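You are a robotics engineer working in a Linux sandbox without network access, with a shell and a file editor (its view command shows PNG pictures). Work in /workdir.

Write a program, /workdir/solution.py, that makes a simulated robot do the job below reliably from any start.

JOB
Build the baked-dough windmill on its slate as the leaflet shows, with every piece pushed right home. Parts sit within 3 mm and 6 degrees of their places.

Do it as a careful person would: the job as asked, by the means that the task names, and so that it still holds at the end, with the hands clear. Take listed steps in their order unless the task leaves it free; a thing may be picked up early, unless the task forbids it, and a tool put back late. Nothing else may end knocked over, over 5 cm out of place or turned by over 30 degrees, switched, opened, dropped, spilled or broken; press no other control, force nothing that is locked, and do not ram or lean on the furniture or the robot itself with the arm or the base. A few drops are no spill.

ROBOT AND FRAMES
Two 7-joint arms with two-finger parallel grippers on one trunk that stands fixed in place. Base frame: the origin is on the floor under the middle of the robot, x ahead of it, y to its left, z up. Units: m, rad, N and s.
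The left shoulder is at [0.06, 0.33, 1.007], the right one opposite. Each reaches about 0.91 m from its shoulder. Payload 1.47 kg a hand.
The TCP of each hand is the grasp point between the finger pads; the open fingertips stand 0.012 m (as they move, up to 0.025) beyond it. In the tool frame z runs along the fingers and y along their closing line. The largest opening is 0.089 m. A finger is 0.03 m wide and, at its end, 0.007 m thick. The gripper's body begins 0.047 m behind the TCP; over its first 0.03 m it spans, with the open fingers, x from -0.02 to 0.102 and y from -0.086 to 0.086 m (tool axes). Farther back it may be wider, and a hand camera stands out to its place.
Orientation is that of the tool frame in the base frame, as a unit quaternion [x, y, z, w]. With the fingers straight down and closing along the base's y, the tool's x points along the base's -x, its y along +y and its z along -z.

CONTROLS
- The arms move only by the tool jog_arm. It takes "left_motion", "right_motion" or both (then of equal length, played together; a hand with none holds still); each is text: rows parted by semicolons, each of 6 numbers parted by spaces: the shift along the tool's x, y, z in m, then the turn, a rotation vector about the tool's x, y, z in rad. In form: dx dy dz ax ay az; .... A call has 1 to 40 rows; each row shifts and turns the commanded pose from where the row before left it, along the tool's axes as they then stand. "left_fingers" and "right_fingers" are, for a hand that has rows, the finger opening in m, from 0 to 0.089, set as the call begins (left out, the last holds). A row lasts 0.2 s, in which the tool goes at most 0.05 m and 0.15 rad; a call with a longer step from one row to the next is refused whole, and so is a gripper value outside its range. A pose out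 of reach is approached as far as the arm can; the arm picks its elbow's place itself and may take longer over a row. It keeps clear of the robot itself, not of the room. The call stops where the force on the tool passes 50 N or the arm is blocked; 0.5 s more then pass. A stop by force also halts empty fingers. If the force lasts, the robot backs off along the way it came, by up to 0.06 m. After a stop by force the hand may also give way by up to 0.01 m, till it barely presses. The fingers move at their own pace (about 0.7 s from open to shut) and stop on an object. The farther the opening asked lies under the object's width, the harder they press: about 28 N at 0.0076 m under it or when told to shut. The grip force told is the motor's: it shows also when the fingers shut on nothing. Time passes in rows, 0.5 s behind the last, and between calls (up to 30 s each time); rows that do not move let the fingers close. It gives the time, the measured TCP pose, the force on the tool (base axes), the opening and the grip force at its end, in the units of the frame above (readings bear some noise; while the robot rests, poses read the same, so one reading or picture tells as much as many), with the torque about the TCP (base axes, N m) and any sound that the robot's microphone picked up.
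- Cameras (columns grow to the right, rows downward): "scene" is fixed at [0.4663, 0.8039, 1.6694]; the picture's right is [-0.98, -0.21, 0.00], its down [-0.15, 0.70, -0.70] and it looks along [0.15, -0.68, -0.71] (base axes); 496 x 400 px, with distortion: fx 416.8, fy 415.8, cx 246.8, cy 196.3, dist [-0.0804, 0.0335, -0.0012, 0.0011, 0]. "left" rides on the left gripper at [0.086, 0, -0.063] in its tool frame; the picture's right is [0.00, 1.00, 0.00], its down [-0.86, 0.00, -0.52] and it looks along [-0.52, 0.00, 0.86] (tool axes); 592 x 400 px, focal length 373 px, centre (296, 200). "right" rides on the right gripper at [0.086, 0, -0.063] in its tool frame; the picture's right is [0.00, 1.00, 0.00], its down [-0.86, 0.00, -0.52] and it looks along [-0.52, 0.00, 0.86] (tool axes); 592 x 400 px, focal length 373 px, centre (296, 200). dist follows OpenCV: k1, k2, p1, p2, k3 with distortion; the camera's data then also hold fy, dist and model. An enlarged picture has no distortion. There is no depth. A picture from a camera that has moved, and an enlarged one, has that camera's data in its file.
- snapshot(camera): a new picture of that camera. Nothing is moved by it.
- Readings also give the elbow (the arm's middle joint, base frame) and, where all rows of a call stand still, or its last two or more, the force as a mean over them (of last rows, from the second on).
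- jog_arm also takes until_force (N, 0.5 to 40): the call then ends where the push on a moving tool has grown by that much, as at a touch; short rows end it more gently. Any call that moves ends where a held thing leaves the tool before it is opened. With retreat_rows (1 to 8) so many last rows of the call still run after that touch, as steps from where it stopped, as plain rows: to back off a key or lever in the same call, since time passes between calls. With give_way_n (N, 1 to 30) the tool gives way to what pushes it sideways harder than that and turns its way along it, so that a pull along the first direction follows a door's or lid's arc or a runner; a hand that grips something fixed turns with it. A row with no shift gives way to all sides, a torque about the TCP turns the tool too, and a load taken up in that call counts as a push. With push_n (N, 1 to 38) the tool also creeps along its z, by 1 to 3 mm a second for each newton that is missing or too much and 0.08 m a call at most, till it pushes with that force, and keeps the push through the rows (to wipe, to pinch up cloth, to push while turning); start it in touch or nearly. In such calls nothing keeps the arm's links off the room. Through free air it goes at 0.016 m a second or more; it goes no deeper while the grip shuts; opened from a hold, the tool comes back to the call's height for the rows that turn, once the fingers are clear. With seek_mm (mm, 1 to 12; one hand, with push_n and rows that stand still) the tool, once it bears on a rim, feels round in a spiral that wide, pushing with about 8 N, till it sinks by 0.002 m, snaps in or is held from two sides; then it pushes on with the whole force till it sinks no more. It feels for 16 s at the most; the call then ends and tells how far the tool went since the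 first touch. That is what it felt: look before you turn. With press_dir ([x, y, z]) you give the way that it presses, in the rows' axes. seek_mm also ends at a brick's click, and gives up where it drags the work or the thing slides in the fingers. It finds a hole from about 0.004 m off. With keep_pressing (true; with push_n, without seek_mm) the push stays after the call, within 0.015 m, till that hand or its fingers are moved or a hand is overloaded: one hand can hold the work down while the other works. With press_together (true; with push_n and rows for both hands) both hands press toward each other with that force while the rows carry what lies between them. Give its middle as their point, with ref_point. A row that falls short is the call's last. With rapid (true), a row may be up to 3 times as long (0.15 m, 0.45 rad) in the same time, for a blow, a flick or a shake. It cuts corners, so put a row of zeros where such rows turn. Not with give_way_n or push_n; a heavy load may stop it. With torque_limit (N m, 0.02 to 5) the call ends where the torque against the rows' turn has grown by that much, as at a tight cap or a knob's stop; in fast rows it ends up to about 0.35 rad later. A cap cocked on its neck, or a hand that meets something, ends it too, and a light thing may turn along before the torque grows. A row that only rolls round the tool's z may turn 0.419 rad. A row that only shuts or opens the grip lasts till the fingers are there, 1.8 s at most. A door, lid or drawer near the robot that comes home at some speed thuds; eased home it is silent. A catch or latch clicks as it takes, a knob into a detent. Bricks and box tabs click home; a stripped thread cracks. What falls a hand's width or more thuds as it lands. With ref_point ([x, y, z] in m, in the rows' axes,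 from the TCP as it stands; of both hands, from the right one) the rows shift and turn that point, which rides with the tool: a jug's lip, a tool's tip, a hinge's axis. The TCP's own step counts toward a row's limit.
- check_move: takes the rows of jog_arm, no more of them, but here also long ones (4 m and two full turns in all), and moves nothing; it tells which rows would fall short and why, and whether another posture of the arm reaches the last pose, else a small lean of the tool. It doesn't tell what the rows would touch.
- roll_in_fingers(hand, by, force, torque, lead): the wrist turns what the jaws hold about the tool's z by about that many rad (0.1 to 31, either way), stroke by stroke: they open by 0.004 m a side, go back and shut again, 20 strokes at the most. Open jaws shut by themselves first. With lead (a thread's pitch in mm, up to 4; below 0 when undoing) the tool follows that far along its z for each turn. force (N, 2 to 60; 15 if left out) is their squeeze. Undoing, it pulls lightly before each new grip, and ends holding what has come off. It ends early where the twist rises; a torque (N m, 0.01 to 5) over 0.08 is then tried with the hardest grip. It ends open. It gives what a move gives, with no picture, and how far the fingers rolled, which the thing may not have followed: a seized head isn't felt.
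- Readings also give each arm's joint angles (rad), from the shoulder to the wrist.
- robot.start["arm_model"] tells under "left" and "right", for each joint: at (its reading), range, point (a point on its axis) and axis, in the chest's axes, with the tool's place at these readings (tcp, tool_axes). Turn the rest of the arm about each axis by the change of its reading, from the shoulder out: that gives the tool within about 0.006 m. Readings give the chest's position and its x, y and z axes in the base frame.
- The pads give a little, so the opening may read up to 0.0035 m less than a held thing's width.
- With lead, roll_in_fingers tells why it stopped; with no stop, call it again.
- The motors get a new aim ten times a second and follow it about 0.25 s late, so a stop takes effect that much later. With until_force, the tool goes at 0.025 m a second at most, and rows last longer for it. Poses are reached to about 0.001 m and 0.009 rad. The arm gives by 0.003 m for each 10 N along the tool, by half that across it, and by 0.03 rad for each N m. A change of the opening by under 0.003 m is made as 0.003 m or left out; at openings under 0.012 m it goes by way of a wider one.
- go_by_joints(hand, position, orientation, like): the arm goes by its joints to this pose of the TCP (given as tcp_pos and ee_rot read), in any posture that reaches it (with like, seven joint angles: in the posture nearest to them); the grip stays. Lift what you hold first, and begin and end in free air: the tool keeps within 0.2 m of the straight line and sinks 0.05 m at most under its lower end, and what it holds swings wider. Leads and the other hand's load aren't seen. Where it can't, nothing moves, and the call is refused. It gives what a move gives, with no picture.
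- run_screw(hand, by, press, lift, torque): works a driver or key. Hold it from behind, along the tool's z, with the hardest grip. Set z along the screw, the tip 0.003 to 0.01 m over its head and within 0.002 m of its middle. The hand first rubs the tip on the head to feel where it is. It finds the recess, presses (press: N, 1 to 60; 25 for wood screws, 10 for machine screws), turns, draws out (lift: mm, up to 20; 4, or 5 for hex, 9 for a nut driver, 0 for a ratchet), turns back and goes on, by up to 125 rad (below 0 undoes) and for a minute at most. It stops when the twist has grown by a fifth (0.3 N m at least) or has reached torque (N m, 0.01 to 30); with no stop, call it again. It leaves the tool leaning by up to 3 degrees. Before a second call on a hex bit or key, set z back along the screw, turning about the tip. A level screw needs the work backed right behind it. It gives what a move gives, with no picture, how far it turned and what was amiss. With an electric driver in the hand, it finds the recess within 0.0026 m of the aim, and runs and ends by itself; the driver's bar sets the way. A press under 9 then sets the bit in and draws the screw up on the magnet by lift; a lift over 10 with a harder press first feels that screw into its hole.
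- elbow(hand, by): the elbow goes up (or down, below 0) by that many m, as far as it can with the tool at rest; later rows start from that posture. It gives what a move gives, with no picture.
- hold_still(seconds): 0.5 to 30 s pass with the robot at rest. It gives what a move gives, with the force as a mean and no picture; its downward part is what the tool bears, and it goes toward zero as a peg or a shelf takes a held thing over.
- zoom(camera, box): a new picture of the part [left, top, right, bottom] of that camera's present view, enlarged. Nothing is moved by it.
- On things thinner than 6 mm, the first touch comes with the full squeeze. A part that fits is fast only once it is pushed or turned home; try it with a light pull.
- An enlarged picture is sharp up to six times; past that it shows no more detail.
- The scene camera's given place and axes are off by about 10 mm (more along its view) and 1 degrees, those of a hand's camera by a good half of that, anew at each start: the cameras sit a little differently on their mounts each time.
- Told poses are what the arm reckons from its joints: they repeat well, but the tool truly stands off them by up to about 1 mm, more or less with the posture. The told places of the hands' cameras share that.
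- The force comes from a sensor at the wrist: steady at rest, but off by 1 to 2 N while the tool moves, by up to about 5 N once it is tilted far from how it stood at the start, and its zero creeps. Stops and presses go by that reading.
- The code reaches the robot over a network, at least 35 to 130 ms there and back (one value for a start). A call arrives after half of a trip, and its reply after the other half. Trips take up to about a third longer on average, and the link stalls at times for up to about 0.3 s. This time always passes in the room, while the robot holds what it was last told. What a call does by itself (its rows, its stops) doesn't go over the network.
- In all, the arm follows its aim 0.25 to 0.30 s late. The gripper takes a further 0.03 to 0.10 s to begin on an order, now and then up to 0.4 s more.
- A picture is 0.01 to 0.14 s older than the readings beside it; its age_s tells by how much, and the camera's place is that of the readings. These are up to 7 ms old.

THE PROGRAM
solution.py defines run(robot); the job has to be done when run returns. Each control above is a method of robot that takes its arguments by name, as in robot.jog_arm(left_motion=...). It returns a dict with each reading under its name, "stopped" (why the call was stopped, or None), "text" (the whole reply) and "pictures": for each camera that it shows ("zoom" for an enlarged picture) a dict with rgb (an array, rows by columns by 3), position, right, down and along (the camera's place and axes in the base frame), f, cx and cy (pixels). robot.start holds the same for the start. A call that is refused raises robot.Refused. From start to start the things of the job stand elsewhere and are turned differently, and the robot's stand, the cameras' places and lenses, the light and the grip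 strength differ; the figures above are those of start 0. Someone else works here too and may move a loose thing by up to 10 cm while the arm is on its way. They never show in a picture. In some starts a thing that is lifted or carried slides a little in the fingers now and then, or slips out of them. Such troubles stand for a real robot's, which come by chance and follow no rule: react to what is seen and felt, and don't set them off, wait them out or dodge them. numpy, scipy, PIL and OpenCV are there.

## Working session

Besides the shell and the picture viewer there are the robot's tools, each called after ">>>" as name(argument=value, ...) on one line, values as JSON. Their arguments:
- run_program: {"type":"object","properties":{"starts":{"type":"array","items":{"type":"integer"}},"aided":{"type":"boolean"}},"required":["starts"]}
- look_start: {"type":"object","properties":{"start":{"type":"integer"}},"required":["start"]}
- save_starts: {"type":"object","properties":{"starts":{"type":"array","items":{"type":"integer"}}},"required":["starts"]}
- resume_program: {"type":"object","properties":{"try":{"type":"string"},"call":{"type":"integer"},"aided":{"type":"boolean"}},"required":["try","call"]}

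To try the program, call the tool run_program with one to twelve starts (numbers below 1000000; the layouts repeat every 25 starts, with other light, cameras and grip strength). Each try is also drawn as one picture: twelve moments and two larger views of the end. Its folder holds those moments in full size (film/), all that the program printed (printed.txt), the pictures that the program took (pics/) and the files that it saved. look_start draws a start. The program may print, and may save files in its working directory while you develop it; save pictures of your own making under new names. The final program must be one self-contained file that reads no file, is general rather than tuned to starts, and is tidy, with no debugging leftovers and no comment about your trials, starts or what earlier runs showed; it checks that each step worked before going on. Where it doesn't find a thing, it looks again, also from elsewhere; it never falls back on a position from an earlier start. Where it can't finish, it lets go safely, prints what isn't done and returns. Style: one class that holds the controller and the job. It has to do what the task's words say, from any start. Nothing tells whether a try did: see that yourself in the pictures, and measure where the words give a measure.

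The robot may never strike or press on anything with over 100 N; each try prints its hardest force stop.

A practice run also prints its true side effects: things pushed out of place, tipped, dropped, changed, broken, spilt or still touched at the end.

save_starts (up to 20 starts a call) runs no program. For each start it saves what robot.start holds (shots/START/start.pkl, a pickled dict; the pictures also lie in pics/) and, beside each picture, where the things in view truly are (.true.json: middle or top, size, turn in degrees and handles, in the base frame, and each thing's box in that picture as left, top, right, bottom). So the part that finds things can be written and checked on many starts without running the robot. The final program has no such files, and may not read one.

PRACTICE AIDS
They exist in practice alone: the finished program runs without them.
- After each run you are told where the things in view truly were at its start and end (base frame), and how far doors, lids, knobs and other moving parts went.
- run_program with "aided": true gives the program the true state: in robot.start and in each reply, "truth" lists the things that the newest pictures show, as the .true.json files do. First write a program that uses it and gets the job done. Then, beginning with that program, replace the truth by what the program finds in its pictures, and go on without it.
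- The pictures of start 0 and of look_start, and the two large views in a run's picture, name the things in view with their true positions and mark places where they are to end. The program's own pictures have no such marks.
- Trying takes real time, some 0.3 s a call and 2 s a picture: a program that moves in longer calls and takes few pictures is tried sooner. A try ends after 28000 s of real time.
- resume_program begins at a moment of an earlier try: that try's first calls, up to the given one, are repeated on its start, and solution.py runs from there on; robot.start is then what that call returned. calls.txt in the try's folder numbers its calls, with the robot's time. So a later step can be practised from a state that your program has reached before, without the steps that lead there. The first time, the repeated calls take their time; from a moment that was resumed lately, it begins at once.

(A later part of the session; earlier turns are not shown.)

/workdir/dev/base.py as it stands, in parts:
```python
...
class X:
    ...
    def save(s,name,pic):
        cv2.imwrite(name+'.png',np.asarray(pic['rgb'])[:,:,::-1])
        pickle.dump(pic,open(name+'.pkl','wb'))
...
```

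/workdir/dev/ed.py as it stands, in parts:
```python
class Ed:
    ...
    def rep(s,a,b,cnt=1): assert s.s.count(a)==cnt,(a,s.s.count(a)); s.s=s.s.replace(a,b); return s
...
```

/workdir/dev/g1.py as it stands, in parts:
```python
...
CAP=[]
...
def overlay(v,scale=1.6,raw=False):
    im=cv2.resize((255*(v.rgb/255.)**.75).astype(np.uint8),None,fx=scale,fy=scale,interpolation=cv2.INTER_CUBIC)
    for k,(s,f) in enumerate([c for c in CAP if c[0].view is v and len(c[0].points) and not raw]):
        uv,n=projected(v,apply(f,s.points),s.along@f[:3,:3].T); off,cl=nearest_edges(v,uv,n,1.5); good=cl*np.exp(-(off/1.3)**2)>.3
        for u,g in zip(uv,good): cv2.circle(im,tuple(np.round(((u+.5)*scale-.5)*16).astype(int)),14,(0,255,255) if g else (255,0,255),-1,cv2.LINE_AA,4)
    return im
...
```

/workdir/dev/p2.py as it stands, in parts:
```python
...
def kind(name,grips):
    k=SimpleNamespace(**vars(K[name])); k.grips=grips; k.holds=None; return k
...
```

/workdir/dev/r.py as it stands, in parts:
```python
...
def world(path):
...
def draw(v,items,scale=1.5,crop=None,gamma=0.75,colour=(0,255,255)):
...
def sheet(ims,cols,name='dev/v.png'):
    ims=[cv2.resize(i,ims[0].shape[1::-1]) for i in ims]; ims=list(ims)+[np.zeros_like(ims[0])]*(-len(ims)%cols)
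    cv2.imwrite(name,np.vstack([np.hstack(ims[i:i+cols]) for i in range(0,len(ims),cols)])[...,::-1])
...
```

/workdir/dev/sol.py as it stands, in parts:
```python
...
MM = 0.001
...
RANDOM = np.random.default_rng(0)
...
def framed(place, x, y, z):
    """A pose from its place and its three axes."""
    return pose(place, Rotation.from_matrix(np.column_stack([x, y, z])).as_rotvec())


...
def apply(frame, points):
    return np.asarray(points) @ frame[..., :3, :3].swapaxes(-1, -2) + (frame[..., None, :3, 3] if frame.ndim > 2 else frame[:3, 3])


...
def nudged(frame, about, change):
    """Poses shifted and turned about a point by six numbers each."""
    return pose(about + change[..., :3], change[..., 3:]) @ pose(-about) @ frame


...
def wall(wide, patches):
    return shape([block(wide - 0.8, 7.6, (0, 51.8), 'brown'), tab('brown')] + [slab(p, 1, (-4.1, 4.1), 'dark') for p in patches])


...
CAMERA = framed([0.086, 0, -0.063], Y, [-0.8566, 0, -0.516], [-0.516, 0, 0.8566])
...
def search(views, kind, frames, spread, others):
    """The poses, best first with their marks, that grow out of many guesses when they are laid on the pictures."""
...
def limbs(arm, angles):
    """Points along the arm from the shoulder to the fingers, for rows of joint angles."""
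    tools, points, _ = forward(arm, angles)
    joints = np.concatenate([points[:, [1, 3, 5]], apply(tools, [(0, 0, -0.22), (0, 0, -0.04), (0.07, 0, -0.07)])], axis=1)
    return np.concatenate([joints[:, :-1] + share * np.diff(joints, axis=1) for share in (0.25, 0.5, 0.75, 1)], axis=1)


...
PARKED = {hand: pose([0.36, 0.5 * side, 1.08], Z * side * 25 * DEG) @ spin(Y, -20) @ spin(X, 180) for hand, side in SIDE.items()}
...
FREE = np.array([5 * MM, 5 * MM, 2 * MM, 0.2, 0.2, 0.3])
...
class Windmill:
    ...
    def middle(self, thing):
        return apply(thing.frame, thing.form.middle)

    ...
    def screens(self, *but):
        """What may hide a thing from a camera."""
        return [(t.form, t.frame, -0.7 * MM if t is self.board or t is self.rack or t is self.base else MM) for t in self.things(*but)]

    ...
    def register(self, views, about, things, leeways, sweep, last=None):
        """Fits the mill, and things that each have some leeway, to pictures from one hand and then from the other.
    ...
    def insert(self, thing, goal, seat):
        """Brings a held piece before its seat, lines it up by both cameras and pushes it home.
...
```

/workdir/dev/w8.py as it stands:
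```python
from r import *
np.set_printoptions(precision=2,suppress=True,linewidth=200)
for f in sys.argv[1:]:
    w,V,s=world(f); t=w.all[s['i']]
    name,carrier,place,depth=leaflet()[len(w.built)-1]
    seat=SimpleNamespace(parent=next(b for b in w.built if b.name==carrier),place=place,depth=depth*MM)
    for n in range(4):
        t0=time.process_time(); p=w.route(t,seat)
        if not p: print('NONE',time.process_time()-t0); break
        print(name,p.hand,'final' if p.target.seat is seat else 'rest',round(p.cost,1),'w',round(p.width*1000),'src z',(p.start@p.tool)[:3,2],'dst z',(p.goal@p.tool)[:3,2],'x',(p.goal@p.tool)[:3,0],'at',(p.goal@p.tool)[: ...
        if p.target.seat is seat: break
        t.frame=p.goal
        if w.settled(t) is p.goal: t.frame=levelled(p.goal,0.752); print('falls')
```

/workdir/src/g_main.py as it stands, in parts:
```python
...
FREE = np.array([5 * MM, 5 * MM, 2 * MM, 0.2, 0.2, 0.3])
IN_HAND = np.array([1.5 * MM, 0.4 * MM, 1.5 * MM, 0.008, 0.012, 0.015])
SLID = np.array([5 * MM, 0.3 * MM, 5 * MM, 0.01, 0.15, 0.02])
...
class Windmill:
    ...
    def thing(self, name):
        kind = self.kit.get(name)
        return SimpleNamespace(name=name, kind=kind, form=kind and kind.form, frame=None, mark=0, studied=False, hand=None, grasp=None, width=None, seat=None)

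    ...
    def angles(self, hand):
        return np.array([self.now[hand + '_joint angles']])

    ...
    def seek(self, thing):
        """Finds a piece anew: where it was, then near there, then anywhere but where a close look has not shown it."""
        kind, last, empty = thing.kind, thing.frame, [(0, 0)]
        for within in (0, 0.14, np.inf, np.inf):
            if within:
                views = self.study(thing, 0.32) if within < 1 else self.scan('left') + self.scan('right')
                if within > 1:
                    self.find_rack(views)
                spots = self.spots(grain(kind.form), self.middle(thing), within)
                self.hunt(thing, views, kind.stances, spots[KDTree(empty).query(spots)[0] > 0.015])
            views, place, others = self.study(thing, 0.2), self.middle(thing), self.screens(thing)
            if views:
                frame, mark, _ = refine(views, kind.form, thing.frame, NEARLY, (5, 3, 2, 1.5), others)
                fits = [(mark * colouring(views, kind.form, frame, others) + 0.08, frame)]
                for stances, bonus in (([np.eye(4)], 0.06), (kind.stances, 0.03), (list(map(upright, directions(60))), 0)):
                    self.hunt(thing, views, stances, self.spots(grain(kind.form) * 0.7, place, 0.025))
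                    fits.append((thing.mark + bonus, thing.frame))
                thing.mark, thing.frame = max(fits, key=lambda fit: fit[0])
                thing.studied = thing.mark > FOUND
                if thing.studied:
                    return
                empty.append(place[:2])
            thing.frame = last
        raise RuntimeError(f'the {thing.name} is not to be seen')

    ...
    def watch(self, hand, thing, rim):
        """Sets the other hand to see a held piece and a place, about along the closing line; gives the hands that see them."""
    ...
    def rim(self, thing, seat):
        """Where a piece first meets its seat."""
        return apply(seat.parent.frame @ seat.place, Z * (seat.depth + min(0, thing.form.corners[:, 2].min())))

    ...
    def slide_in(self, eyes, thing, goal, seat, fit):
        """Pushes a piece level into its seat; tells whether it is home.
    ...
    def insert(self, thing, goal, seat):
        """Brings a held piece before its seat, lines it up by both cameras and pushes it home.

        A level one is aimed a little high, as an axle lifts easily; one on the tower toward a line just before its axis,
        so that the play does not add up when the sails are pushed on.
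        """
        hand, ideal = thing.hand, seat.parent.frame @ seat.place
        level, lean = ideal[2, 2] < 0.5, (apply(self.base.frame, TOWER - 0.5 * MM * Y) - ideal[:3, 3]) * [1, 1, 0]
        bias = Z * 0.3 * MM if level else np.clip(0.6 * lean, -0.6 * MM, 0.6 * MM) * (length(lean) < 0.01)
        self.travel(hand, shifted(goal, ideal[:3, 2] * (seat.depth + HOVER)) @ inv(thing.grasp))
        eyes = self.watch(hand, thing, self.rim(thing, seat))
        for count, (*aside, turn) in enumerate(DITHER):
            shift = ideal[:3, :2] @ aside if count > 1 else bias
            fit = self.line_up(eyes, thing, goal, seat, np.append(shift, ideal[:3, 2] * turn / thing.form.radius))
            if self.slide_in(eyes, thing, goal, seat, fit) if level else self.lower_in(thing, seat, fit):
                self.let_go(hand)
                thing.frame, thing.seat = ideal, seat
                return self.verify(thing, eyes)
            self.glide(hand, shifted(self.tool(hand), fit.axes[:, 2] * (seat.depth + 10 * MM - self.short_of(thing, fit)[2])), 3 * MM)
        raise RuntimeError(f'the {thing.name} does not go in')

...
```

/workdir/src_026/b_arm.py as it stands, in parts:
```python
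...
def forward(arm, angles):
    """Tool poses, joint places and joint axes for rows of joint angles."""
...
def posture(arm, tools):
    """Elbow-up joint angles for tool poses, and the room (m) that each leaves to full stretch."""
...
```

```bash
cd /workdir && grep -vE "reg[0-9]|free |felt|TEXT..'hardest" runs/028_start159/log.txt | cut -c1-190 | awk '$1>=700' | grep -vE "short|slide_in False" | head -60;  grep -E "hunt" runs/028_start159/log.txt | cut -c1-150 | head -12
```

```text
 731  1745s   !! insert the light sail does not go in
 731  1745s   put_away light sail
 736  1765s     STOP  [ 569.1 -208.7  778.5] F [1.4, -1.0, -0.3] M [0.14, 0.21, 0.01]
 736  1765s     let go light sail [1.4, -1.0, -0.3] by force [ 588.9 -208.4  766.5]
 738  1768s   route light sail right final 3.04 w 32 z src [-0.0, 0.0, -1.0] dst [1.0, -0.0, -0.0] [1.1s]
 741  1779s     !! spot the light sail does not show where it was
 741  1779s    !! close_on the light sail does not show where it was
 741  1779s   !! pick the light sail does not show where it was
 741  1779s   seek light sail
 747  1799s    hunt light sail 0.67 [ 586.7 -210.4  756.6]  [0.3s]
 747  1799s    hunt light sail 0.68 [ 586.7 -210.4  756.5]  [0.1s]
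 747  1799s    hunt light sail 0.4 [ 586.7 -211.4  757.7]  [0.4s]
 747  1799s   route light sail right final 3.18 w 32 z src [0.0, -0.01, -1.0] dst [1.0, -0.0, -0.0] [1.1s]
 750  1814s     spot light sail 0.67 moved [0.5 0.3]  [0.0s]
 755  1823s   picked None o 0.0304 F 5.4 [0.3s]
 758  1841s    watch ['right', 'left'] [ 0.2 -0.8 -0.6] [0.6s]
 779  1866s    slide_in True
 779  1866s    let go light sail [4.9, -2.3, -2.9] None [594.8  71.  944.3]
 785  1870s    VERIFIED light sail  local [ -0.6 -29.4 168.7]
 791  1895s    GAUGE [3.2 0.9]  gal 1.9,-1.9/12,-1 lar 1.8,-0.6/12,0 med 2.2,0.5/13,0 sma -0.3,4.9/14,1 roo 2.4,1.4/14,1 fin 4.5,-0.9 axl 2.4,2.5 dar 2.4,0.0 lig 2.4,1.3 [1.8s]
 795  1916s     spot roof 0.33 moved [0.5 0.7] err [-12.   -0.1  -0.9] y-89.4/-90 t0.1/0 [0.0s]
 799  1924s    PLUMB hold left 56 0.4 [-0.0, 0.0, -1.0] o 0.0541 F 5.5 [-1.0, 0.1, -0.2]
 800  1926s    let go None [-1.1, 0.0, -1.0] None None
 802  1930s   PLUMB False [2.5s]
 806  1945s    GAUGE [ 4.4 -1.9]  gal 3.6,-2.4/10,-1 lar 3.3,-0.9/11,0 med 3.3,0.6/11,0 sma -0.5,5.7/11,0 roo 4.0,-1.4/11,0 fin 7.2,-5.0 axl 4.0,-0.5 dar 4.0,-1.3 lig 4.0,-1.2 [1.6s]
 810  1963s     spot roof 0.5 moved [5.2 0. ] err [-2.  -0.5 -0.9] y-90.0/-90 t0.0/0 [0.0s]
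 814  1971s    PLUMB hold left 56 0.4 [-0.0, 0.0, -1.0] o 0.0541 F 5.7 [-1.0, 0.3, -0.3]
 815  1974s    let go None [-0.9, -2.0, -0.9] None None
 817  1977s   PLUMB False [1.9s]
 821  1993s    GAUGE [4.8 1. ]  gal 4.6,-0.7/5,0 lar 5.4,-0.2/5,0 med 6.3,-0.1/6,1 sma -5.3,14.9/5,2 roo 5.0,1.0/5,2 fin 4.9,0.9 axl 5.0,1.0 dar 5.0,0.8 lig 5.0,1.2 [1.6s]
 824  2010s     spot roof 0.7 moved [1.  0.7] err [-0.9 -0.3 -0.7] y-89.3/-90 t0.1/0 [0.0s]
 828  2017s    PLUMB hold left 56 0.6 [-0.0, 0.0, -1.0] o 0.0541 F 5.9 [-1.2, -1.6, -0.4]
 829  2020s    let go None [0.0, -0.5, -0.7] None None
 831  2024s   PLUMB False [1.9s]
 835  2039s    GAUGE [0.9 0.7]  gal 1.8,-0.6/2,0 lar 2.3,-0.5/2,0 med 2.4,-0.1/1,0 sma -10.6,17.0/1,1 roo 0.8,0.6/0,1 fin 1.1,0.5 axl 0.9,0.7 dar 0.9,1.1 lig 0.9,0.8 [1.5s]
 838  2056s     spot roof 0.7 moved [1.1 0.4] err [-0.3 -0.3 -0.7] y-89.6/-90 t0.1/0 [0.0s]
 842  2063s    PLUMB hold left 56 0.6 [-0.0, 0.0, -1.0] o 0.0541 F 5.2 [-1.0, -0.1, -0.1]
 843  2065s    let go None [0.1, 0.3, -1.0] None None
 845  2068s   PLUMB False [1.8s]
 845  2068s  ==== MOUNT hub cap real 3770
 845  2068s   route hub cap left final 3.17 w 26 z src [-0.0, -0.0, -1.0] dst [1.0, -0.0, -0.0] [4.0s]
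 847  2080s     spot hub cap 0.66 moved [0.8 2.1]  [0.0s]
 852  2089s   picked None o 0.026 F 4.8 [0.8s]
 854  2102s    watch ['left', 'right'] [-0.3  0.7 -0.6] [0.7s]
 889  2132s    slide_in True
 889  2132s    let go hub cap [3.3, 3.0, -4.5] None [569.5  70.9 944.8]
 895  2135s    VERIFIED hub cap  local [ -0.8 -39.2 169.2]
 901  2164s    GAUGE [-0.2  0.3]  gal 1.5,-0.6/1,0 lar 1.4,-0.7/1,0 med 1.0,-0.7/0,0 sma -12.9,17.9/0,1 roo -0.0,0.1/-1,1 fin 0.2,-0.0 axl -0.0,0.6 dar -0.0,0.3 lig -0.0,0.6 hub -0.0,0.2 [2.
 901  2164s   PLUMB True [2.0s]
 904  2180s  END 20 real 4003
 633  1595s    hunt light sail 0.43 [ 518.1 -391.5  744.3]  [0.5s]
 633  1595s    hunt light sail 0.44 [ 516.8 -390.7  753.2]  [0.1s]
 633  1595s    hunt light sail 0.28 [ 513.8 -368.9  768.9]  [0.4s]
 747  1799s    hunt light sail 0.67 [ 586.7 -210.4  756.6]  [0.3s]
 747  1799s    hunt light sail 0.68 [ 586.7 -210.4  756.5]  [0.1s]
 747  1799s    hunt light sail 0.4 [ 586.7 -211.4  757.7]  [0.4s]
```

View /workdir/runs/028_start159/film.png

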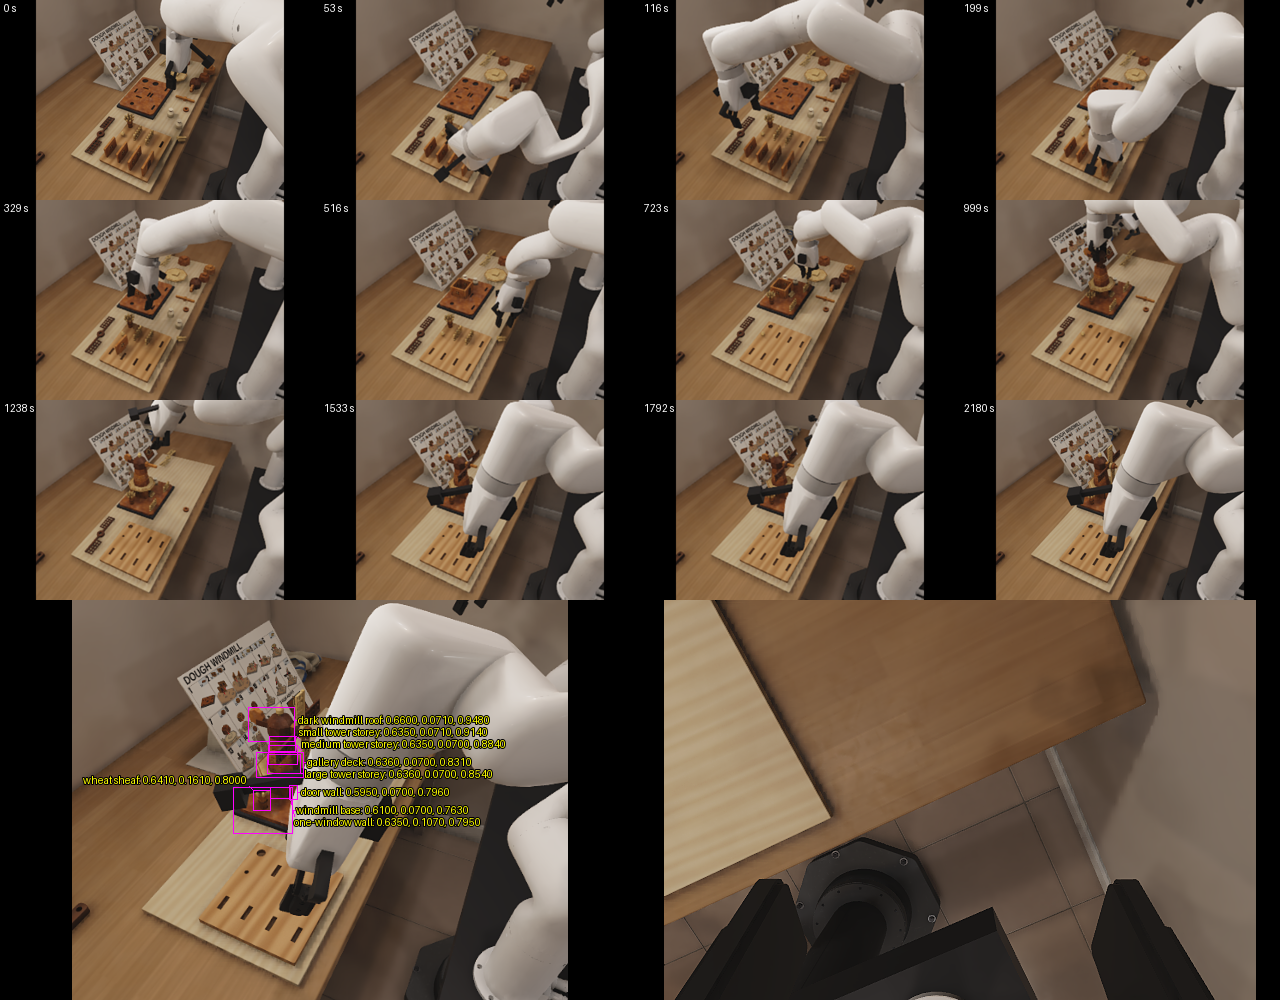

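```bash
cd /workdir && cat dev/w1.py dev/g1.py | head -40; ls runs/028_start159/*.pkl | sed 's/.*\///' | head -14 | tr '\n' ' '; ls runs/028_start159/film | tail -4; python - <<'E'
import re,glob,collections,numpy as np
M=collections.defaultdict(list)
for f in glob.glob('runs/02[456]_*/log.txt'):
    name=None
    for l in open(f):
        if 'MOUNT' in l: name=l.split('MOUNT ')[1].split(' real')[0]
        m=re.search(r'short \[.*?\] \[.*?\] \[(.*?)\]',l)
        if m: M[name].append(float(m.group(1).split()[1]))
for k,v in M.items(): print(k,len(v),np.percentile(v,[0,2,10,50]).round(1))
E
```

```text
from r import *
ims=[]
for f in sys.argv[1:]:
    w,V,s=world(f); t=w.all[s['i']]; print(f,(w.middle(t)*1000).round(),t.frame[2,:3].round(2).tolist(), w.base.frame[:3,3])
    ims+=[draw(v,[(t.form,t.frame,[])],1) for v in V[:3]]
sheet(ims,3)
# overlay of register results: g1.py run/sNNNN_reg.pkl ... [-2 second views only] [-r raw]
from r import *
CAP=[]
H=open('dev/hooks.py').read(); SPY=SimpleNamespace(truth=[]); LOG=print
exec(H[H.index('def vs_truth'):H.index('def wrap(')]); exec(H[H.index('def a_reg'):H.index("wrap('register'")])
_ag=sol.agreement
def ag(seen,frames): CAP.extend(zip(seen,frames)); return _ag(seen,frames)
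sol.agreement=ag
def overlay(v,scale=1.6,raw=False):
    im=cv2.resize((255*(v.rgb/255.)**.75).astype(np.uint8),None,fx=scale,fy=scale,interpolation=cv2.INTER_CUBIC)
    for k,(s,f) in enumerate([c for c in CAP if c[0].view is v and len(c[0].points) and not raw]):
        uv,n=projected(v,apply(f,s.points),s.along@f[:3,:3].T); off,cl=nearest_edges(v,uv,n,1.5); good=cl*np.exp(-(off/1.3)**2)>.3
        for u,g in zip(uv,good): cv2.circle(im,tuple(np.round(((u+.5)*scale-.5)*16).astype(int)),14,(0,255,255) if g else (255,0,255),-1,cv2.LINE_AA,4)
    return im
if __name__=='__main__':
    ims=[]
    for p in [a for a in sys.argv[1:] if a[0]!='-']:
        w,V,s=world(p); th=[w.all[i] for i in s['i']]; CAP.clear()
        about,lee,*more=s['args'] if 'args' in s else (w.middle(th[-1]),[IN_HAND if th[-1].hand else LOOSE])
        if 'args' not in s: th=th[-1:]
        SPY.truth=s['truth']; more=more or [8]; a_reg(w,w.register(V,about,th,lee,*more),0,0,V,about,th,lee,*more)
        ims+=[overlay(v,raw='-r' in sys.argv) for v in V['-2' in sys.argv:]]
    sheet(ims,2)
s0606_mount.pkl s0606_route.pkl s0609_spot.pkl s0633_hunt.pkl s0633_route.pkl s0638_spot.pkl s0648_reg.pkl s0651_reg.pkl s0657_reg.pkl s0660_reg.pkl s0663_reg.pkl s0669_reg.pkl s0672_reg.pkl s0675_reg.pkl 08_1238s.png
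09_1533s.png
10_1792s.png
11_2180s.png
two-window wall 36 [5.9 6.  6.1 6.5]
door wall 43 [5.3 5.4 5.5 6.4]
one-window wall 81 [5.1 5.4 5.7 6.5]
flour sack 51 [6.2 6.4 6.6 7.4]
doorstep 33 [4.6 4.7 5.4 6.2]
wheat sheaf 38 [4.4 4.4 5.  5.6]
picket fence 53 [3.9 4.7 4.9 5.5]
gallery deck 28 [5.7 5.9 6.1 6.4]
large storey 31 [5.5 5.7 6.1 6.5]
medium storey 32 [5.7 5.8 5.8 6.5]
small storey 34 [5.7 5.8 6.  6.4]
roof 33 [5.7 5.7 5.9 6.6]
finial 30 [5.8 6.1 6.5 7.1]
axle 110 [6.2 6.8 6.9 7.3]
dark sail 110 [4.3 4.4 4.7 5. ]
light sail 83 [3.8 4.  4.3 4.8]
hub cap 109 [3.8 3.9 4.3 5. ]
```

```bash
cd /workdir && cat src/e_hunt.py | sed -n 1,221p
```

```text
# ---------------------------------------------------------------- finding things

# Brightness, redness and yellowness (logarithms) against the dough of the base, with their spreads.
COLOURS = {'brown': [(-0.2, -0.03, 0.07), (0.55, 0.1, 0.19)], 'gold': [(0.25, -0.26, 0.31), (0.55, 0.11, 0.055)],
           'dark': [(-0.55, -0.05, -0.08), (0.4, 0.12, 0.15)], 'flour': [(0.45, -0.36, 0.21), (0.5, 0.08, 0.055)],
           'slate': [(-0.6, -0.38, 0.1), (0.45, 0.12, 0.11)], 'board': [(0.5, -0.35, 0.21), (0.35, 0.05, 0.05)],
           'wood': [(0.25, -0.19, 0.2), (0.4, 0.07, 0.06)]}
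USUAL_DOUGH = np.array([135.0, 80.0, 46.0])
ASPECTS = directions(160).astype(np.float32)
UNKNOWN = 0.4


def tint(rgb, dough):
    red, green, blue = np.moveaxis(np.log((rgb + 5) / (dough + 5)), -1, 0)
    return np.stack([(red + green + blue) / 3, red - green, green - blue - 1.3 * (red - green)], axis=-1)


def colour_match(tints, colour):
    mean, spread = np.array(COLOURS[colour], np.float32)
    return np.exp(-0.25 * length((tints - mean) / spread) ** 3)


def shadow_of(view, others):
    """The part of a picture that the fingers and other things take up."""
    mask = np.zeros(view.size[::-1], np.uint8)
    for form, frame, margin in [*view.screens, *others]:
        local = inv(camera(view)) @ frame
        for body in form.solids if margin >= 0 else ():
            points = apply(local, body.corners)
            if points[:, 2].min() > 0.01:
                hull = cv2.convexHull(pixels(view, points).round().astype(np.int32))
                cv2.fillConvexPoly(mask, hull, 1)
                cv2.polylines(mask, [hull], True, 1, max(1, round(2 * margin * view.focal / points[:, 2].mean())))
    return mask


def evidence(view, shadow, slack):
    """Maps of a picture, in hundredths above or below not knowing: edges in eight directions, spread by slack pixels, then the colours."""
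    if view.maps is None:
        slopes = [cv2.Sobel(view.image, cv2.CV_32F, *axis) / 8 for axis in ((1, 0), (0, 1))]
        across = np.array([length(-np.sin(a) * slopes[0] + np.cos(a) * slopes[1]) for a in np.arange(8, dtype=np.float32) * np.pi / 8])
        contrast = np.maximum(across - np.roll(across, 4, axis=0), 1e-3) / (view.image.mean(axis=2) + 30)
        tints = tint(view.image, np.float32(view.lenses[view.hand].dough))
        edges, colours, view.maps = 1 / (1 + (0.06 / contrast) ** 2), [colour_match(tints, c) for c in COLOURS], []
        for _ in range(4):
            near = [cv2.GaussianBlur(cv2.dilate(e, cv2.getStructuringElement(cv2.MORPH_CROSS, (3, 3))), (0, 0), 0.7) for e in edges]
            view.maps.append(np.int8(100 * (np.array([1.15 * n - 0.4 * cv2.blur(n, (13, 13)) for n in near] + colours) - UNKNOWN)))
            edges = [cv2.dilate(e, np.ones((2, 2), np.uint8), anchor=(0, 0))[::2, ::2] for e in edges]
            colours = [cv2.resize(c, edges[0].shape[::-1], interpolation=cv2.INTER_AREA) for c in colours]
    level = int(np.clip(np.log2(slack / 1.1), 0, 3))
    clear = np.pad(shadow[::2 ** level, ::2 ** level][1:-1, 1:-1] == 0, 1)
    return view.maps[level] * clear


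def looked_up(view, maps, layers, columns, rows):
    scale = np.float32(maps.shape[2] / view.size[0])
    columns, rows = (np.clip((at + np.float32(0.5)) * scale, 0, size - 1).astype(np.int32) for at, size in zip((columns, rows), maps.shape[:0:-1]))
    return maps.take((layers * maps.shape[1] + rows) * maps.shape[2] + columns) * np.float32(0.01)


def spread_over(index, weights, count):
    """A fixed number of picks, each as often as its weight asks."""
    return index[np.searchsorted(np.cumsum(weights) / weights.sum(), (np.arange(count) + 0.5) / count)] if len(index) else np.zeros(count, int)


def aspects(form):
    """For each direction of view: 40 edge points that a shape shows, 16 coloured points, points just along those edges; and the colours."""
    if form.aspects is None:
        rows = []
        for way in ASPECTS:
            eye = form.middle + 0.3 * way
            edge, face = outline(form, eye, 140), np.flatnonzero(form.normals @ way > 0.1)
            face = spread_over(face, form.normals[face] @ way, 40)
            face = face[~hides(form, form.skin[face], eye)]
            edge, face = spread_over(edge, length(np.cross(form.along[edge], way)) + 1e-6, 40), spread_over(face, np.ones(len(face)), 16)
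            points = np.vstack([form.points[edge], form.skin[face], form.points[edge] + MM * form.along[edge]])
            rows.append((np.insert(points, 3, 1, axis=1).T, [8 + list(COLOURS).index(c) for c in form.colours[face]]))
        form.aspects = [np.array(part, kind) for part, kind in zip(zip(*rows), (np.float32, np.int32))]
    return form.aspects


def likeness(view, shadow, form, frames, step):
    """How much a picture speaks for (above zero) or against a shape at each of many poses, good to about a step."""
    points, layers = aspects(form)
    back, marks = np.float32(inv(camera(view))), np.zeros(len(frames))
    lens = np.float32([[view.focal, 0, view.centre[0], 0], [0, view.focal, view.centre[1], 0], [0, 0, 1, 0]]) @ back
    middles = (np.float32(frames).reshape(-1, 4) @ np.float32([*form.middle, 1])).reshape(-1, 4)
    x, y, depth = lens @ middles.T
    reach = 0.5 * form.radius * view.focal
    shown = np.flatnonzero((depth > 0.05) & (np.minimum(x, y) > -reach) & (x < view.size[0] * depth + reach) & (y < view.size[1] * depth + reach))
    if len(shown):
        maps = evidence(view, shadow, 0.6 * step * view.focal / np.median(depth[shown]))
        for rows in np.array_split(shown, len(shown) // 1000 + 1):
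            some = np.float32(frames[rows])
            which = (np.einsum('nij,ni->nj', some[:, :3, :3], np.float32(camera(view)[:3, 3]) - middles[rows, :3]) @ ASPECTS.T).argmax(axis=1)
            x, y, depth = (lens @ some @ points[which]).swapaxes(0, 1)
            x, y = x / depth, y / depth
            slant = np.int32(np.arctan2(y[:, 56:] - y[:, :40], x[:, 56:] - x[:, :40]) * np.float32(8 / np.pi) + np.float32(8.5)) & 7
            found = looked_up(view, maps, np.hstack([slant, layers[which]]), x[:, :56], y[:, :56])
            edges, colours = found[:, :40].mean(axis=1), found[:, 40:].mean(axis=1)
            marks[rows] = 0.4 * edges + 0.2 * colours + 0.4 * np.minimum(edges, colours)
    return marks


def grain(form):
    """The step in which a shape is looked for."""
    return np.clip(form.radius / 7, 4 * MM, 8 * MM)


def unlike(kind, frames, count, apart):
    """Of many poses, the numbers of the first few of which no two put the piece in nearly the same place."""
    probes = kind.form.middle + kind.form.radius * np.vstack([0 * X, X, Y, Z]) * 0.7
    kept, left, points = [], np.arange(len(frames)), apply(frames, probes)
    while len(left) and len(kept) < count:
        kept.append(left[0])
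        twins = apply(frames[left[0]] @ kind.alike, probes)
        near = length(points[left, 0] - twins[0, 0]) < 2 * apart
        near[near] = length(points[left[near], None] - twins).max(axis=2).min(axis=1) < apart
        left = left[~near]
    return np.array(kept)


def search(views, kind, frames, spread, others):
    """The poses, best first with their marks, that grow out of many guesses when they are laid on the pictures."""
    form, step, spread = kind.form, grain(kind.form), np.asarray(spread)
    shadows = [shadow_of(view, others) for view in views]
    for share, count in ((1, 40), (0.5, 16), (0.25, 5)):
        marks = sum(likeness(view, shadow, form, frames, share * step) for view, shadow in zip(views, shadows))
        order = np.argsort(-marks)[:3000]
        order = order[unlike(kind, frames[order], count, step * 1.2)]
        best = np.float64(frames[order])
        jitter = RANDOM.normal(size=(len(best), 50, 6)) * np.minimum(spread, 0.5 * share * step / np.array([1, 1, 1, *[form.radius] * 3]))
        frames = np.vstack([best, *nudged(best[:, None], apply(best, form.middle[None]), jitter)])
    fits = []
    for frame in best[marks[order] >= marks[order[0]] - 0.4 * abs(marks[order[0]])]:
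        middles = np.array([apply(inv(camera(view)) @ frame, form.middle) for view in views])
        nearest = [views[i] for i in np.argsort(middles[:, 2]) if in_picture(views[i], pixels(views[i], middles[i]), -10)][:5]
        reach = np.clip(0.3 * step * views[0].focal / middles[:, 2].mean(), 2.5, 8)
        frame, mark, _ = refine(nearest, form, pose(frame[:3, 3], turn_of(frame)), np.minimum(spread, [3 * MM] * 3 + [0.15] * 3), (reach, 0.7 * reach, 2, 1.5), others)
        fits.append((colouring(nearest, form, frame, others) * mark, frame))
    return sorted(fits, key=lambda fit: -fit[0])


def colours_seen(view, form, frame, others):
    """The picture's colours on the skin of a shape, and the colours that it has there."""
    points = apply(frame, form.skin)
    seen = (unit(camera(view)[:3, 3] - points) * (form.normals @ frame[:3, :3].T)).sum(axis=1) > 0.3
    seen[seen] = unhidden(view, points[seen], [*view.screens, *others, (form, frame, -0.05 * MM)])
    spots = pixels(view, apply(inv(camera(view)), points[seen]))
    return sampled(view.image, spots) if len(spots) else np.zeros((0, 3)), form.colours[seen]


def colouring(views, form, frame, others):
    """How well the colours fit (0 to 1)."""
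    marks = [[0]]
    for view in views:
        rgb, colours = colours_seen(view, form, frame, others)
        marks += [colour_match(tint(rgb[colours == c], view.lenses[view.hand].dough), c) for c in set(colours)]
    return min(1, np.concatenate(marks).mean() / 0.6)


def headings(kind, stance):
    """A stance turned every way about the vertical, as finely as the search needs."""
    folds = max(1, np.sum(kind.alike[:, :3, :3] @ stance[2, :3] @ stance[2, :3] > 0.999))
    count = int(np.ceil(2 * np.pi / folds * length(apply(stance, kind.form.corners - kind.form.middle)[:, :2]).max() / (1.3 * grain(kind.form))))
    return spin(Z, np.arange(count) * 360 / folds / count) @ stance


def likely_spots(views, form, spots, ground, others):
    """Spots, the likeliest first, over which the pictures show edges and the colours of a shape."""
    names, counts = np.unique(form.colours, return_counts=True)
    layers = [8 + list(COLOURS).index(name) for name in names[counts > 0.2 * counts.sum()]]
    middles, marks, seen = np.column_stack([spots, ground(spots) + min(np.ptp(form.corners[:, 2]) / 2, 0.02)]), 0, 0.7
    for view in views:
        points, shadow = apply(inv(camera(view)), middles), shadow_of(view, others)
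        size = np.clip(np.median(np.ptp(form.corners, axis=0)), 0.016, 0.04) * view.focal / max(0.05, np.median(points[:, 2]))
        maps = evidence(view, shadow, size / 5)
        span = (max(3, round(size * maps.shape[2] / view.size[0])),) * 2
        clear = maps.any(axis=0)
        edges, colours = (cv2.blur(np.float32(maps[rows].max(axis=0) + 100 * UNKNOWN) * clear, span) for rows in (slice(8), layers))
        shown = np.minimum(edges / 50, 1) * np.minimum(colours / 70, 1) ** 2
        marks = marks + looked_up(view, (100 * shown * clear)[None], 0, *pixels(view, points).T)
        seen = seen + looked_up(view, 100 * clear[None], 0, *pixels(view, points).T)
    return spots[np.argsort(-marks / seen)[:max(1, np.sum(marks > 0.08 * seen))]]


def lying(form, turns, spots, ground):
    """Poses of a shape, in given turns, resting at the first of some spots."""
    spots = spots[:max(1, 50000 // len(turns))]
    frames = np.repeat(np.float32(turns @ pose(-form.middle))[:, None], len(spots), axis=1)
    for row in frames:
        feet = apply(row[0], form.feet)
        feet = feet[np.argsort(feet[:, 2])[:max(4, min(24, np.sum(feet[:, 2] < feet[:, 2].min() + 13 * MM)))]]
        row[:, :3, 3] += np.column_stack([spots, (ground(spots[:, None] + feet[:, :2]) - feet[:, 2]).max(axis=1)])
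    return frames.reshape(-1, 4, 4)


def on_board(spots):
    return np.full(spots.shape[:-1], TABLE + 0.012)


def spots_within(low, high, step):
    return np.stack(np.meshgrid(*(np.arange(a, b, step) for a, b in zip(low, high)), indexing='ij'), axis=-1)


def find_board(views, around, top):
    """The pale board under everything: its shape and pose."""
    spots = spots_within(around - [0.4, 0.6], around + [0.3, 0.6], 2 * MM)
    pale = seen = 0
    for view in views:
        where = pixels(view, apply(inv(camera(view)), np.insert(spots, 2, top, axis=-1)))
        clear = in_picture(view, where) & (sampled(np.float32(shadow_of(view, [])), where)[..., 0] < 0.5)
        pale = pale + clear * colour_match(tint(sampled(view.image, where), view.lenses[view.hand].dough), 'board')
        seen = seen + clear
    mask = cv2.morphologyEx(np.uint8(pale > 0.35 * seen), cv2.MORPH_OPEN, np.ones((3, 3), np.uint8))
    _, labels, stats, _ = cv2.connectedComponentsWithStats(mask)
    patches = 1 + np.flatnonzero(stats[1:, cv2.CC_STAT_AREA] > 0.1 * stats[1:, cv2.CC_STAT_AREA].max())
    centre, size, angle = cv2.minAreaRect(np.float32(spots[np.isin(labels, patches)] / MM))
    return shape([block(*np.add(size, 1), (-12, 0), 'board')], spacing=6), pose([*np.multiply(centre, MM), top], Z * angle * DEG)
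```

```bash
cd /workdir && python - <<'E'
import sys; sys.path.insert(0,'dev')
from g1 import *
ims=[]
w,V,s=world('runs/028_start159/s0633_route.pkl'); t=w.all[s['i']]; fr=t.frame
w,V,s=world('runs/028_start159/s0633_hunt.pkl'); t=w.all[s['i']]; print(len(V),fr[:3].round(3))
ims+=[draw(v,[(t.form,fr,[])],1.0) for v in V[:2]]
for p in ('s0651_reg','s0663_reg'):
    w,V,s=world(f'runs/028_start159/{p}.pkl'); th=[w.all[i] for i in s['i']]; CAP.clear(); about,lee,*more=s['args']
    w.register(V,about,th,lee,*more); ims+=[overlay(v,1.0) for v in V]
sheet(ims,2)
E
```

```text
3 [[-0.  -1.  -0.   0.5]
 [ 1.  -0.   0.  -0.4]
 [-0.  -0.   1.   0.7]]
```

View /workdir/dev/v.png

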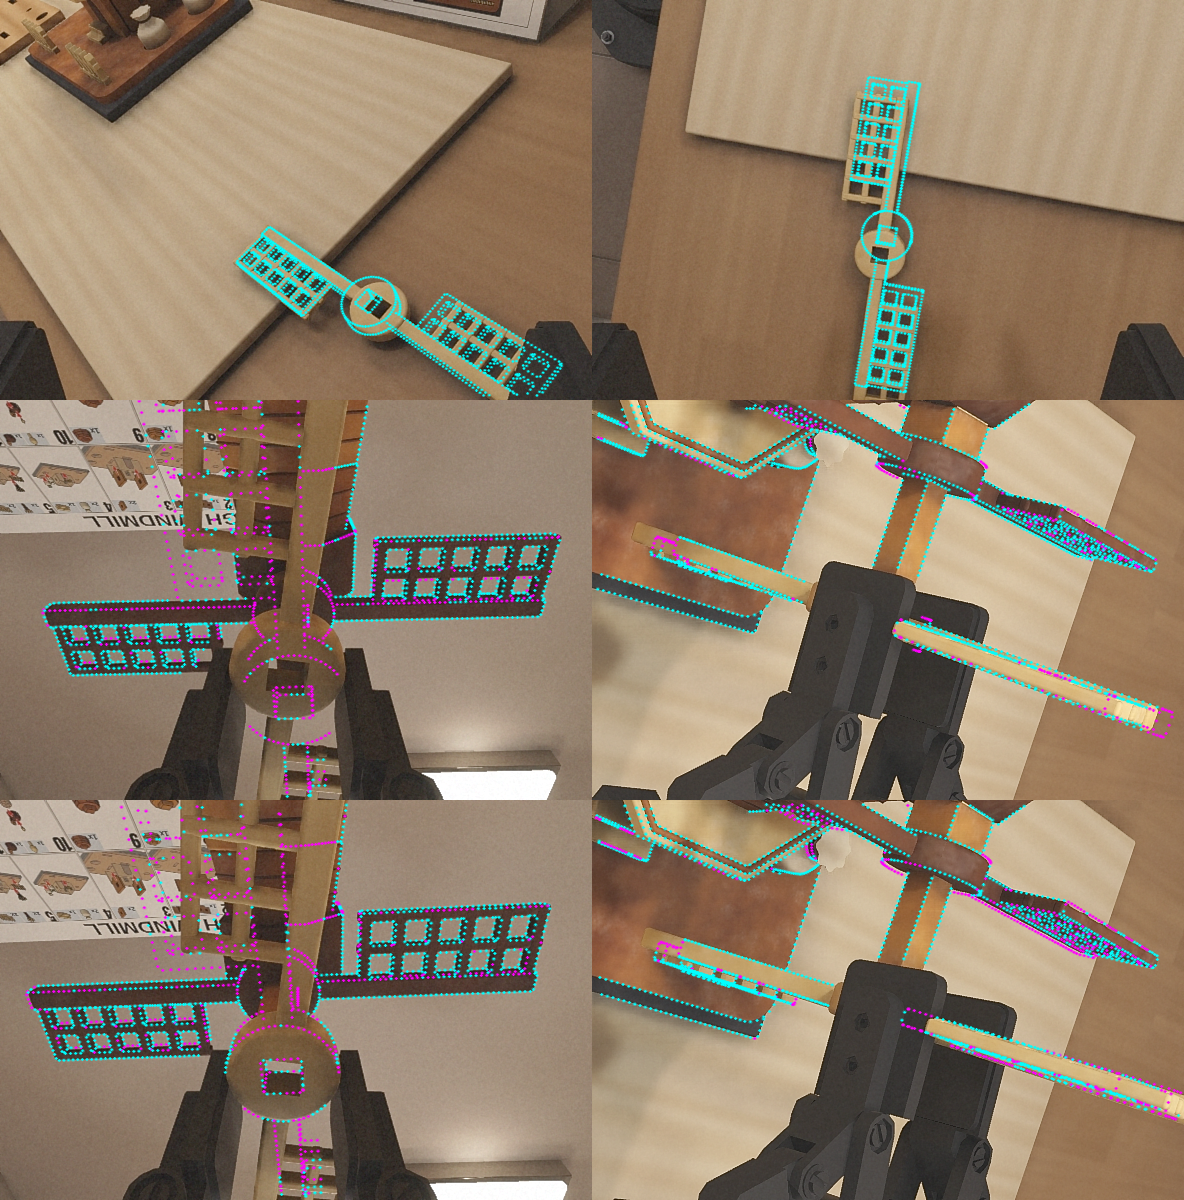

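```bash
cd /workdir && python - <<'E'
import sys; sys.path.insert(0,'dev')
from r import *
np.set_printoptions(precision=3,suppress=True,linewidth=200)
cam=PARKED['right']@CAMERA
for (u,v),z in (((481,105),.74),((447,5),.74),((385,152),.0),((440,290),0),((392,150),.08)):
    d=cam[:3,:3]@np.array([(u-296)/373,(v-200)/373,1]); print(cam[:3,3]+d*(z-cam[2,3])/d[2])
w,V,s=world('runs/028_start159/s0606_route.pkl'); t=w.all[s['i']]
tool=framed(np.array([.533,-.44,.893]),np.array([0,-.09,.996]),np.cross([0,.996,.09],[0,-.09,.996]),np.array([0,.996,.09]))
a,_=posture(w.arms['right'],tool[None]); print(forward(w.arms['right'],a)[1][0], limbs(w.arms['right'],a)[0][:,1].min())
a,_=posture(w.arms['right'],PARKED['right'][None]); print('parked',limbs(w.arms['right'],a)[0][:,1].min())
# polish
w,V,s=world('runs/028_start159/s0633_route.pkl'); fr=w.all[s['i']].frame
w,V,s=world('runs/028_start159/s0633_hunt.pkl'); t=w.all[s['i']]; t.frame=fr
for k in range(4):
    t0=time.process_time()
    frames=nudged(fr[None],w.middle(t)[None],RANDOM.normal(size=(8000,6))*[8*MM,8*MM,4*MM,.08,.08,.04])
    m,f=search(V,t.kind,frames,FREE,w.screens(t))[0]; print(round(m,2),apply(f,t.form.middle),f[:3,2],time.process_time()-t0)
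import re,collections
C=collections.Counter()
for f in glob.glob('runs/02[456]_*/log.txt'):
    n=0
    for l in open(f):
        if 'MOUNT' in l: name=l.split('MOUNT ')[1].split(' real')[0]; n=0
        if 'slide_in' in l and '!!' not in l:
            n+=1
            if 'True' in l: C[name,n]+=1; n=0
print(sorted(C.items()))
E
grep -l "leant on" runs/0[12]*/log.txt; cat src/b_arm.py | sed -n 1,80p
```

```text
[ 0.348 -0.722  0.74 ]
[ 0.461 -0.724  0.74 ]
[ 0.228 -0.744  0.   ]
[-0.276 -0.736  0.   ]
[ 0.237 -0.75   0.08 ]
[[ 0.06  -0.33   1.007]
 [ 0.06  -0.33   1.007]
 [ 0.244 -0.485  1.174]
 [ 0.267 -0.505  1.131]
 [ 0.488 -0.691  0.931]
 [ 0.488 -0.691  0.931]
 [ 0.533 -0.589  0.879]] -0.691118378571626
parked -0.5176060016464696
0.74 [ 0.516 -0.403  0.752] [ 0.009 -0.08   0.997] 0.6508912729999998
0.74 [ 0.516 -0.403  0.752] [ 0.015 -0.079  0.997] 0.175437799
0.74 [ 0.516 -0.403  0.752] [ 0.007 -0.081  0.997] 0.1625733109999996
0.74 [ 0.516 -0.403  0.752] [ 0.004 -0.082  0.997] 0.17067571300000006
[(('axle', 1), 21), (('axle', 2), 1), (('dark sail', 1), 19), (('dark sail', 2), 2), (('hub cap', 1), 19), (('hub cap', 4), 1), (('light sail', 1), 19)]
runs/028_start159/log.txt


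# ---------------------------------------------------------------- arm

def arm_model(start, hand):
    told = start['arm_model'][hand]
    chest = framed(start['chest position'], *start['chest axes'])
    arm = SimpleNamespace(at=np.array(told['at']), limits=np.array(told['range']), points=apply(chest, told['point']),
                          axes=unit(np.array(told['axis']) @ chest[:3, :3].T), tool=chest @ framed(told['tcp'], *told['tool_axes']))
    tool, points, axes = (part[0] for part in forward(arm, np.zeros((1, 7))))
    arm.at, arm.tool, arm.points, arm.axes = np.zeros(7), tool, points, axes
    arm.shoulder, arm.sense = points[1], np.sign(axes.sum(axis=1))
    return arm


def forward(arm, angles):
    """Tool poses, joint places and joint axes for rows of joint angles."""
    frames = np.tile(np.eye(4), (len(angles), 1, 1))
    points, axes = [], []
    for point, axis, change in zip(arm.points, arm.axes, (angles - arm.at).T):
        points.append(frames[:, :3, :3] @ point + frames[:, :3, 3])
        axes.append(frames[:, :3, :3] @ axis)
        step = np.tile(np.eye(4), (len(angles), 1, 1))
        step[:, :3, :3] = Rotation.from_rotvec(change[:, None] * axis).as_matrix()
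        step[:, :3, 3] = point - step[:, :3, :3] @ point
        frames = frames @ step
    return frames @ arm.tool, np.stack(points, axis=1), np.stack(axes, axis=1)


def posture(arm, tools):
    """Elbow-up joint angles for tool poses, and the room (m) that each leaves to full stretch."""
    upper, fore = arm.points[3] - arm.shoulder, arm.points[5] - arm.points[3]
    hand = arm.tool[:3, 3] - arm.points[5]
    long_upper, long_fore = np.linalg.norm(upper), np.linalg.norm(fore)
    along = tools[:, :3, 2]
    foot = tools[:, :3, 3] - hand[2] * along - arm.shoulder
    inward = -foot
    for _ in range(12):
        wrist = foot - hand[0] * unit(inward - along * (inward * along).sum(axis=1, keepdims=True))
        far = np.linalg.norm(wrist, axis=1)
        swing = np.arctan2(wrist[:, 1], wrist[:, 0])
        span = np.clip(far, 0.1, long_upper + long_fore - 1e-6)
        bend = np.arccos((span ** 2 - long_upper ** 2 - long_fore ** 2) / (2 * long_upper * long_fore))
        lean = np.arccos(wrist[:, 2] / far) - np.arctan2(long_fore * np.sin(bend), long_upper + long_fore * np.cos(bend))
        pitch = lean + bend - np.arctan2(fore[0], fore[2])
        forearm = Rotation.from_euler('ZY', np.column_stack([swing, pitch])).as_matrix()
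        inward = -forearm[:, :, 2]
    rest = forearm.swapaxes(1, 2) @ tools[:, :3, :3] @ arm.tool[:3, :3].T
    roll = np.arctan2(rest[:, 1, 2], rest[:, 0, 2])
    flex = np.arccos(np.clip(rest[:, 2, 2], -1, 1))
    twist = np.arctan2(rest[:, 2, 1], -rest[:, 2, 0])
    lean = lean - np.arctan2(upper[0], upper[2])
    angles = np.column_stack([swing, lean, 0 * lean, pitch - lean, roll, flex, twist]) * arm.sense
    return angles, long_upper + long_fore - far


def miss(tools, goals):
    return np.concatenate([goals[:, :3, 3] - tools[:, :3, 3], turn_of(goals[:, :3, :3] @ tools[:, :3, :3].swapaxes(1, 2))], axis=1)


def follow(arm, angles, goals):
    """One least-motion step of the joints toward the goals, as the arm itself makes it."""
    tools, points, axes = forward(arm, angles)
    rates = np.concatenate([np.cross(axes, tools[:, None, :3, 3] - points), axes], axis=2)
    pull = np.linalg.solve(rates.swapaxes(1, 2) @ rates + 1e-5 * np.eye(6), miss(tools, goals)[..., None])
    return angles + (rates @ pull)[..., 0]


def at_ease(arm, angles, goals, spare=0.0):
    """Whether postures meet their goals well within the limits and clear of both arms' feet."""
    tools, points, _ = forward(arm, angles)
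    error = miss(tools, goals)
    wrist, across = points[:, 5] - arm.shoulder, points[:, 5:] - arm.shoulder * [1, -1, 1]
    return ((np.linalg.norm(error[:, :3], axis=1) < 0.004) & (np.linalg.norm(error[:, 3:], axis=1) < 0.02)
            & np.all((angles > arm.limits[:, 0] + 0.12) & (angles < arm.limits[:, 1] - 0.12), axis=1)
            & (angles[:, 3] < 2.75) & (angles[:, 5] > 0.15) & (angles[:, 5] < 2.7)
            & (np.linalg.norm(wrist[:, :2], axis=1) > np.where(wrist[:, 2] < 0.1, 0.2, 0.14)) & (length(across[..., :2]).min(axis=1) > 0.235 + spare))
```

```bash
cd /workdir && python - <<'E'
import sys; sys.path.insert(0,'dev')
from ed import Ed
with Ed('src/b_arm.py') as e:
    e.rep("""# ---------------------------------------------------------------- arm
""","""# ---------------------------------------------------------------- arm

SIDE_WALL = -0.74

""")
    e.rep("clear of both arms' feet.\"\"\"","clear of both arms' feet and of the room's wall.\"\"\"")
    e.rep("(angles[:, 5] < 2.7)\n","(angles[:, 5] < 2.7) & (points[..., 1].min(axis=1) > SIDE_WALL + 0.1)\n")
with Ed('src/g_main.py') as e:
    e.rep("""                thing.mark, thing.frame = max(fits, key=lambda fit: fit[0])
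                thing.studied""","""                mark, frame = max(fits, key=lambda fit: fit[0])
                tipped = search(views, kind, nudged(frame[None], apply(frame, kind.form.middle)[None], RANDOM.normal(size=(8000, 6)) * ASTRIDE), FREE, others)
                thing.mark, thing.frame = max((mark, frame), tipped[0], key=lambda fit: fit[0])
                thing.studied""")
    e.rep("IN_HAND = ","ASTRIDE = np.array([8 * MM, 8 * MM, 4 * MM, 0.08, 0.08, 0.04])\nIN_HAND = ")
    e.rep("""        so that the play does not add up when the sails are pushed on.
""","""        so that the play does not add up when the sails are pushed on. The tries end early where they make the seat give way.
""")
    e.rep("""        eyes = self.watch(hand, thing, self.rim(thing, seat))
""","""        eyes, first = self.watch(hand, thing, self.rim(thing, seat)), None
""")
    e.rep("""            if self.slide_in(eyes, thing, goal, seat, fit) if level""","""            first = first or fit
            if level and (first.home - fit.home)[:3, 3] @ fit.axes[:, 2] > 4 * MM:
                break
            if self.slide_in(eyes, thing, goal, seat, fit) if level""")
E
./build.sh; python dev/w8.py runs/026_start159/s0606_route.pkl; cat dev/w7.py | head -20; free -m; nproc; python - <<'E'
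from PIL import Image
import glob
fs=sorted(glob.glob('runs/02[56]_*/film.png'))[:16]
W=Image.new('RGB',(4*296,4*200))
for i,f in enumerate(fs): W.paste(Image.open(f).crop((664,600,1256,1000)).resize((296,200)),(i%4*296,i//4*200))
W.save('dev/v.png')
E
```

```text
light sail right rest 19.7 w 33 src z [-0.26  0.43 -0.87] dst z [-0.5  -0.86  0.09] x [0.04 0.08 1.  ] at [0.524179798856446, -0.3745491435595364, 0.8820768003259285] up [0.82 0.   0.57] 3.6
falls
light sail right final 2.2 w 32 src z [-0. -0. -1.] dst z [ 1. -0. -0.] x [-0.  0. -1.] at [0.5565330693727025, 0.07026884077673001, 0.9441246535376543] up [1. 0. 0.] 0.2
from r import *
for f in sys.argv[1:]:
    w,V,s=world(f); w.find_pieces(V); T=s['truth']
    print(f,[(t.name[:5],round(t.mark,2),(w.middle(t)*1000).round().tolist()) for t in w.pieces if t.mark<0.45])
               total        used        free      shared  buff/cache   available
Mem:            3984         374        3505          13         357        3610
Swap:              0           0           0
2
```

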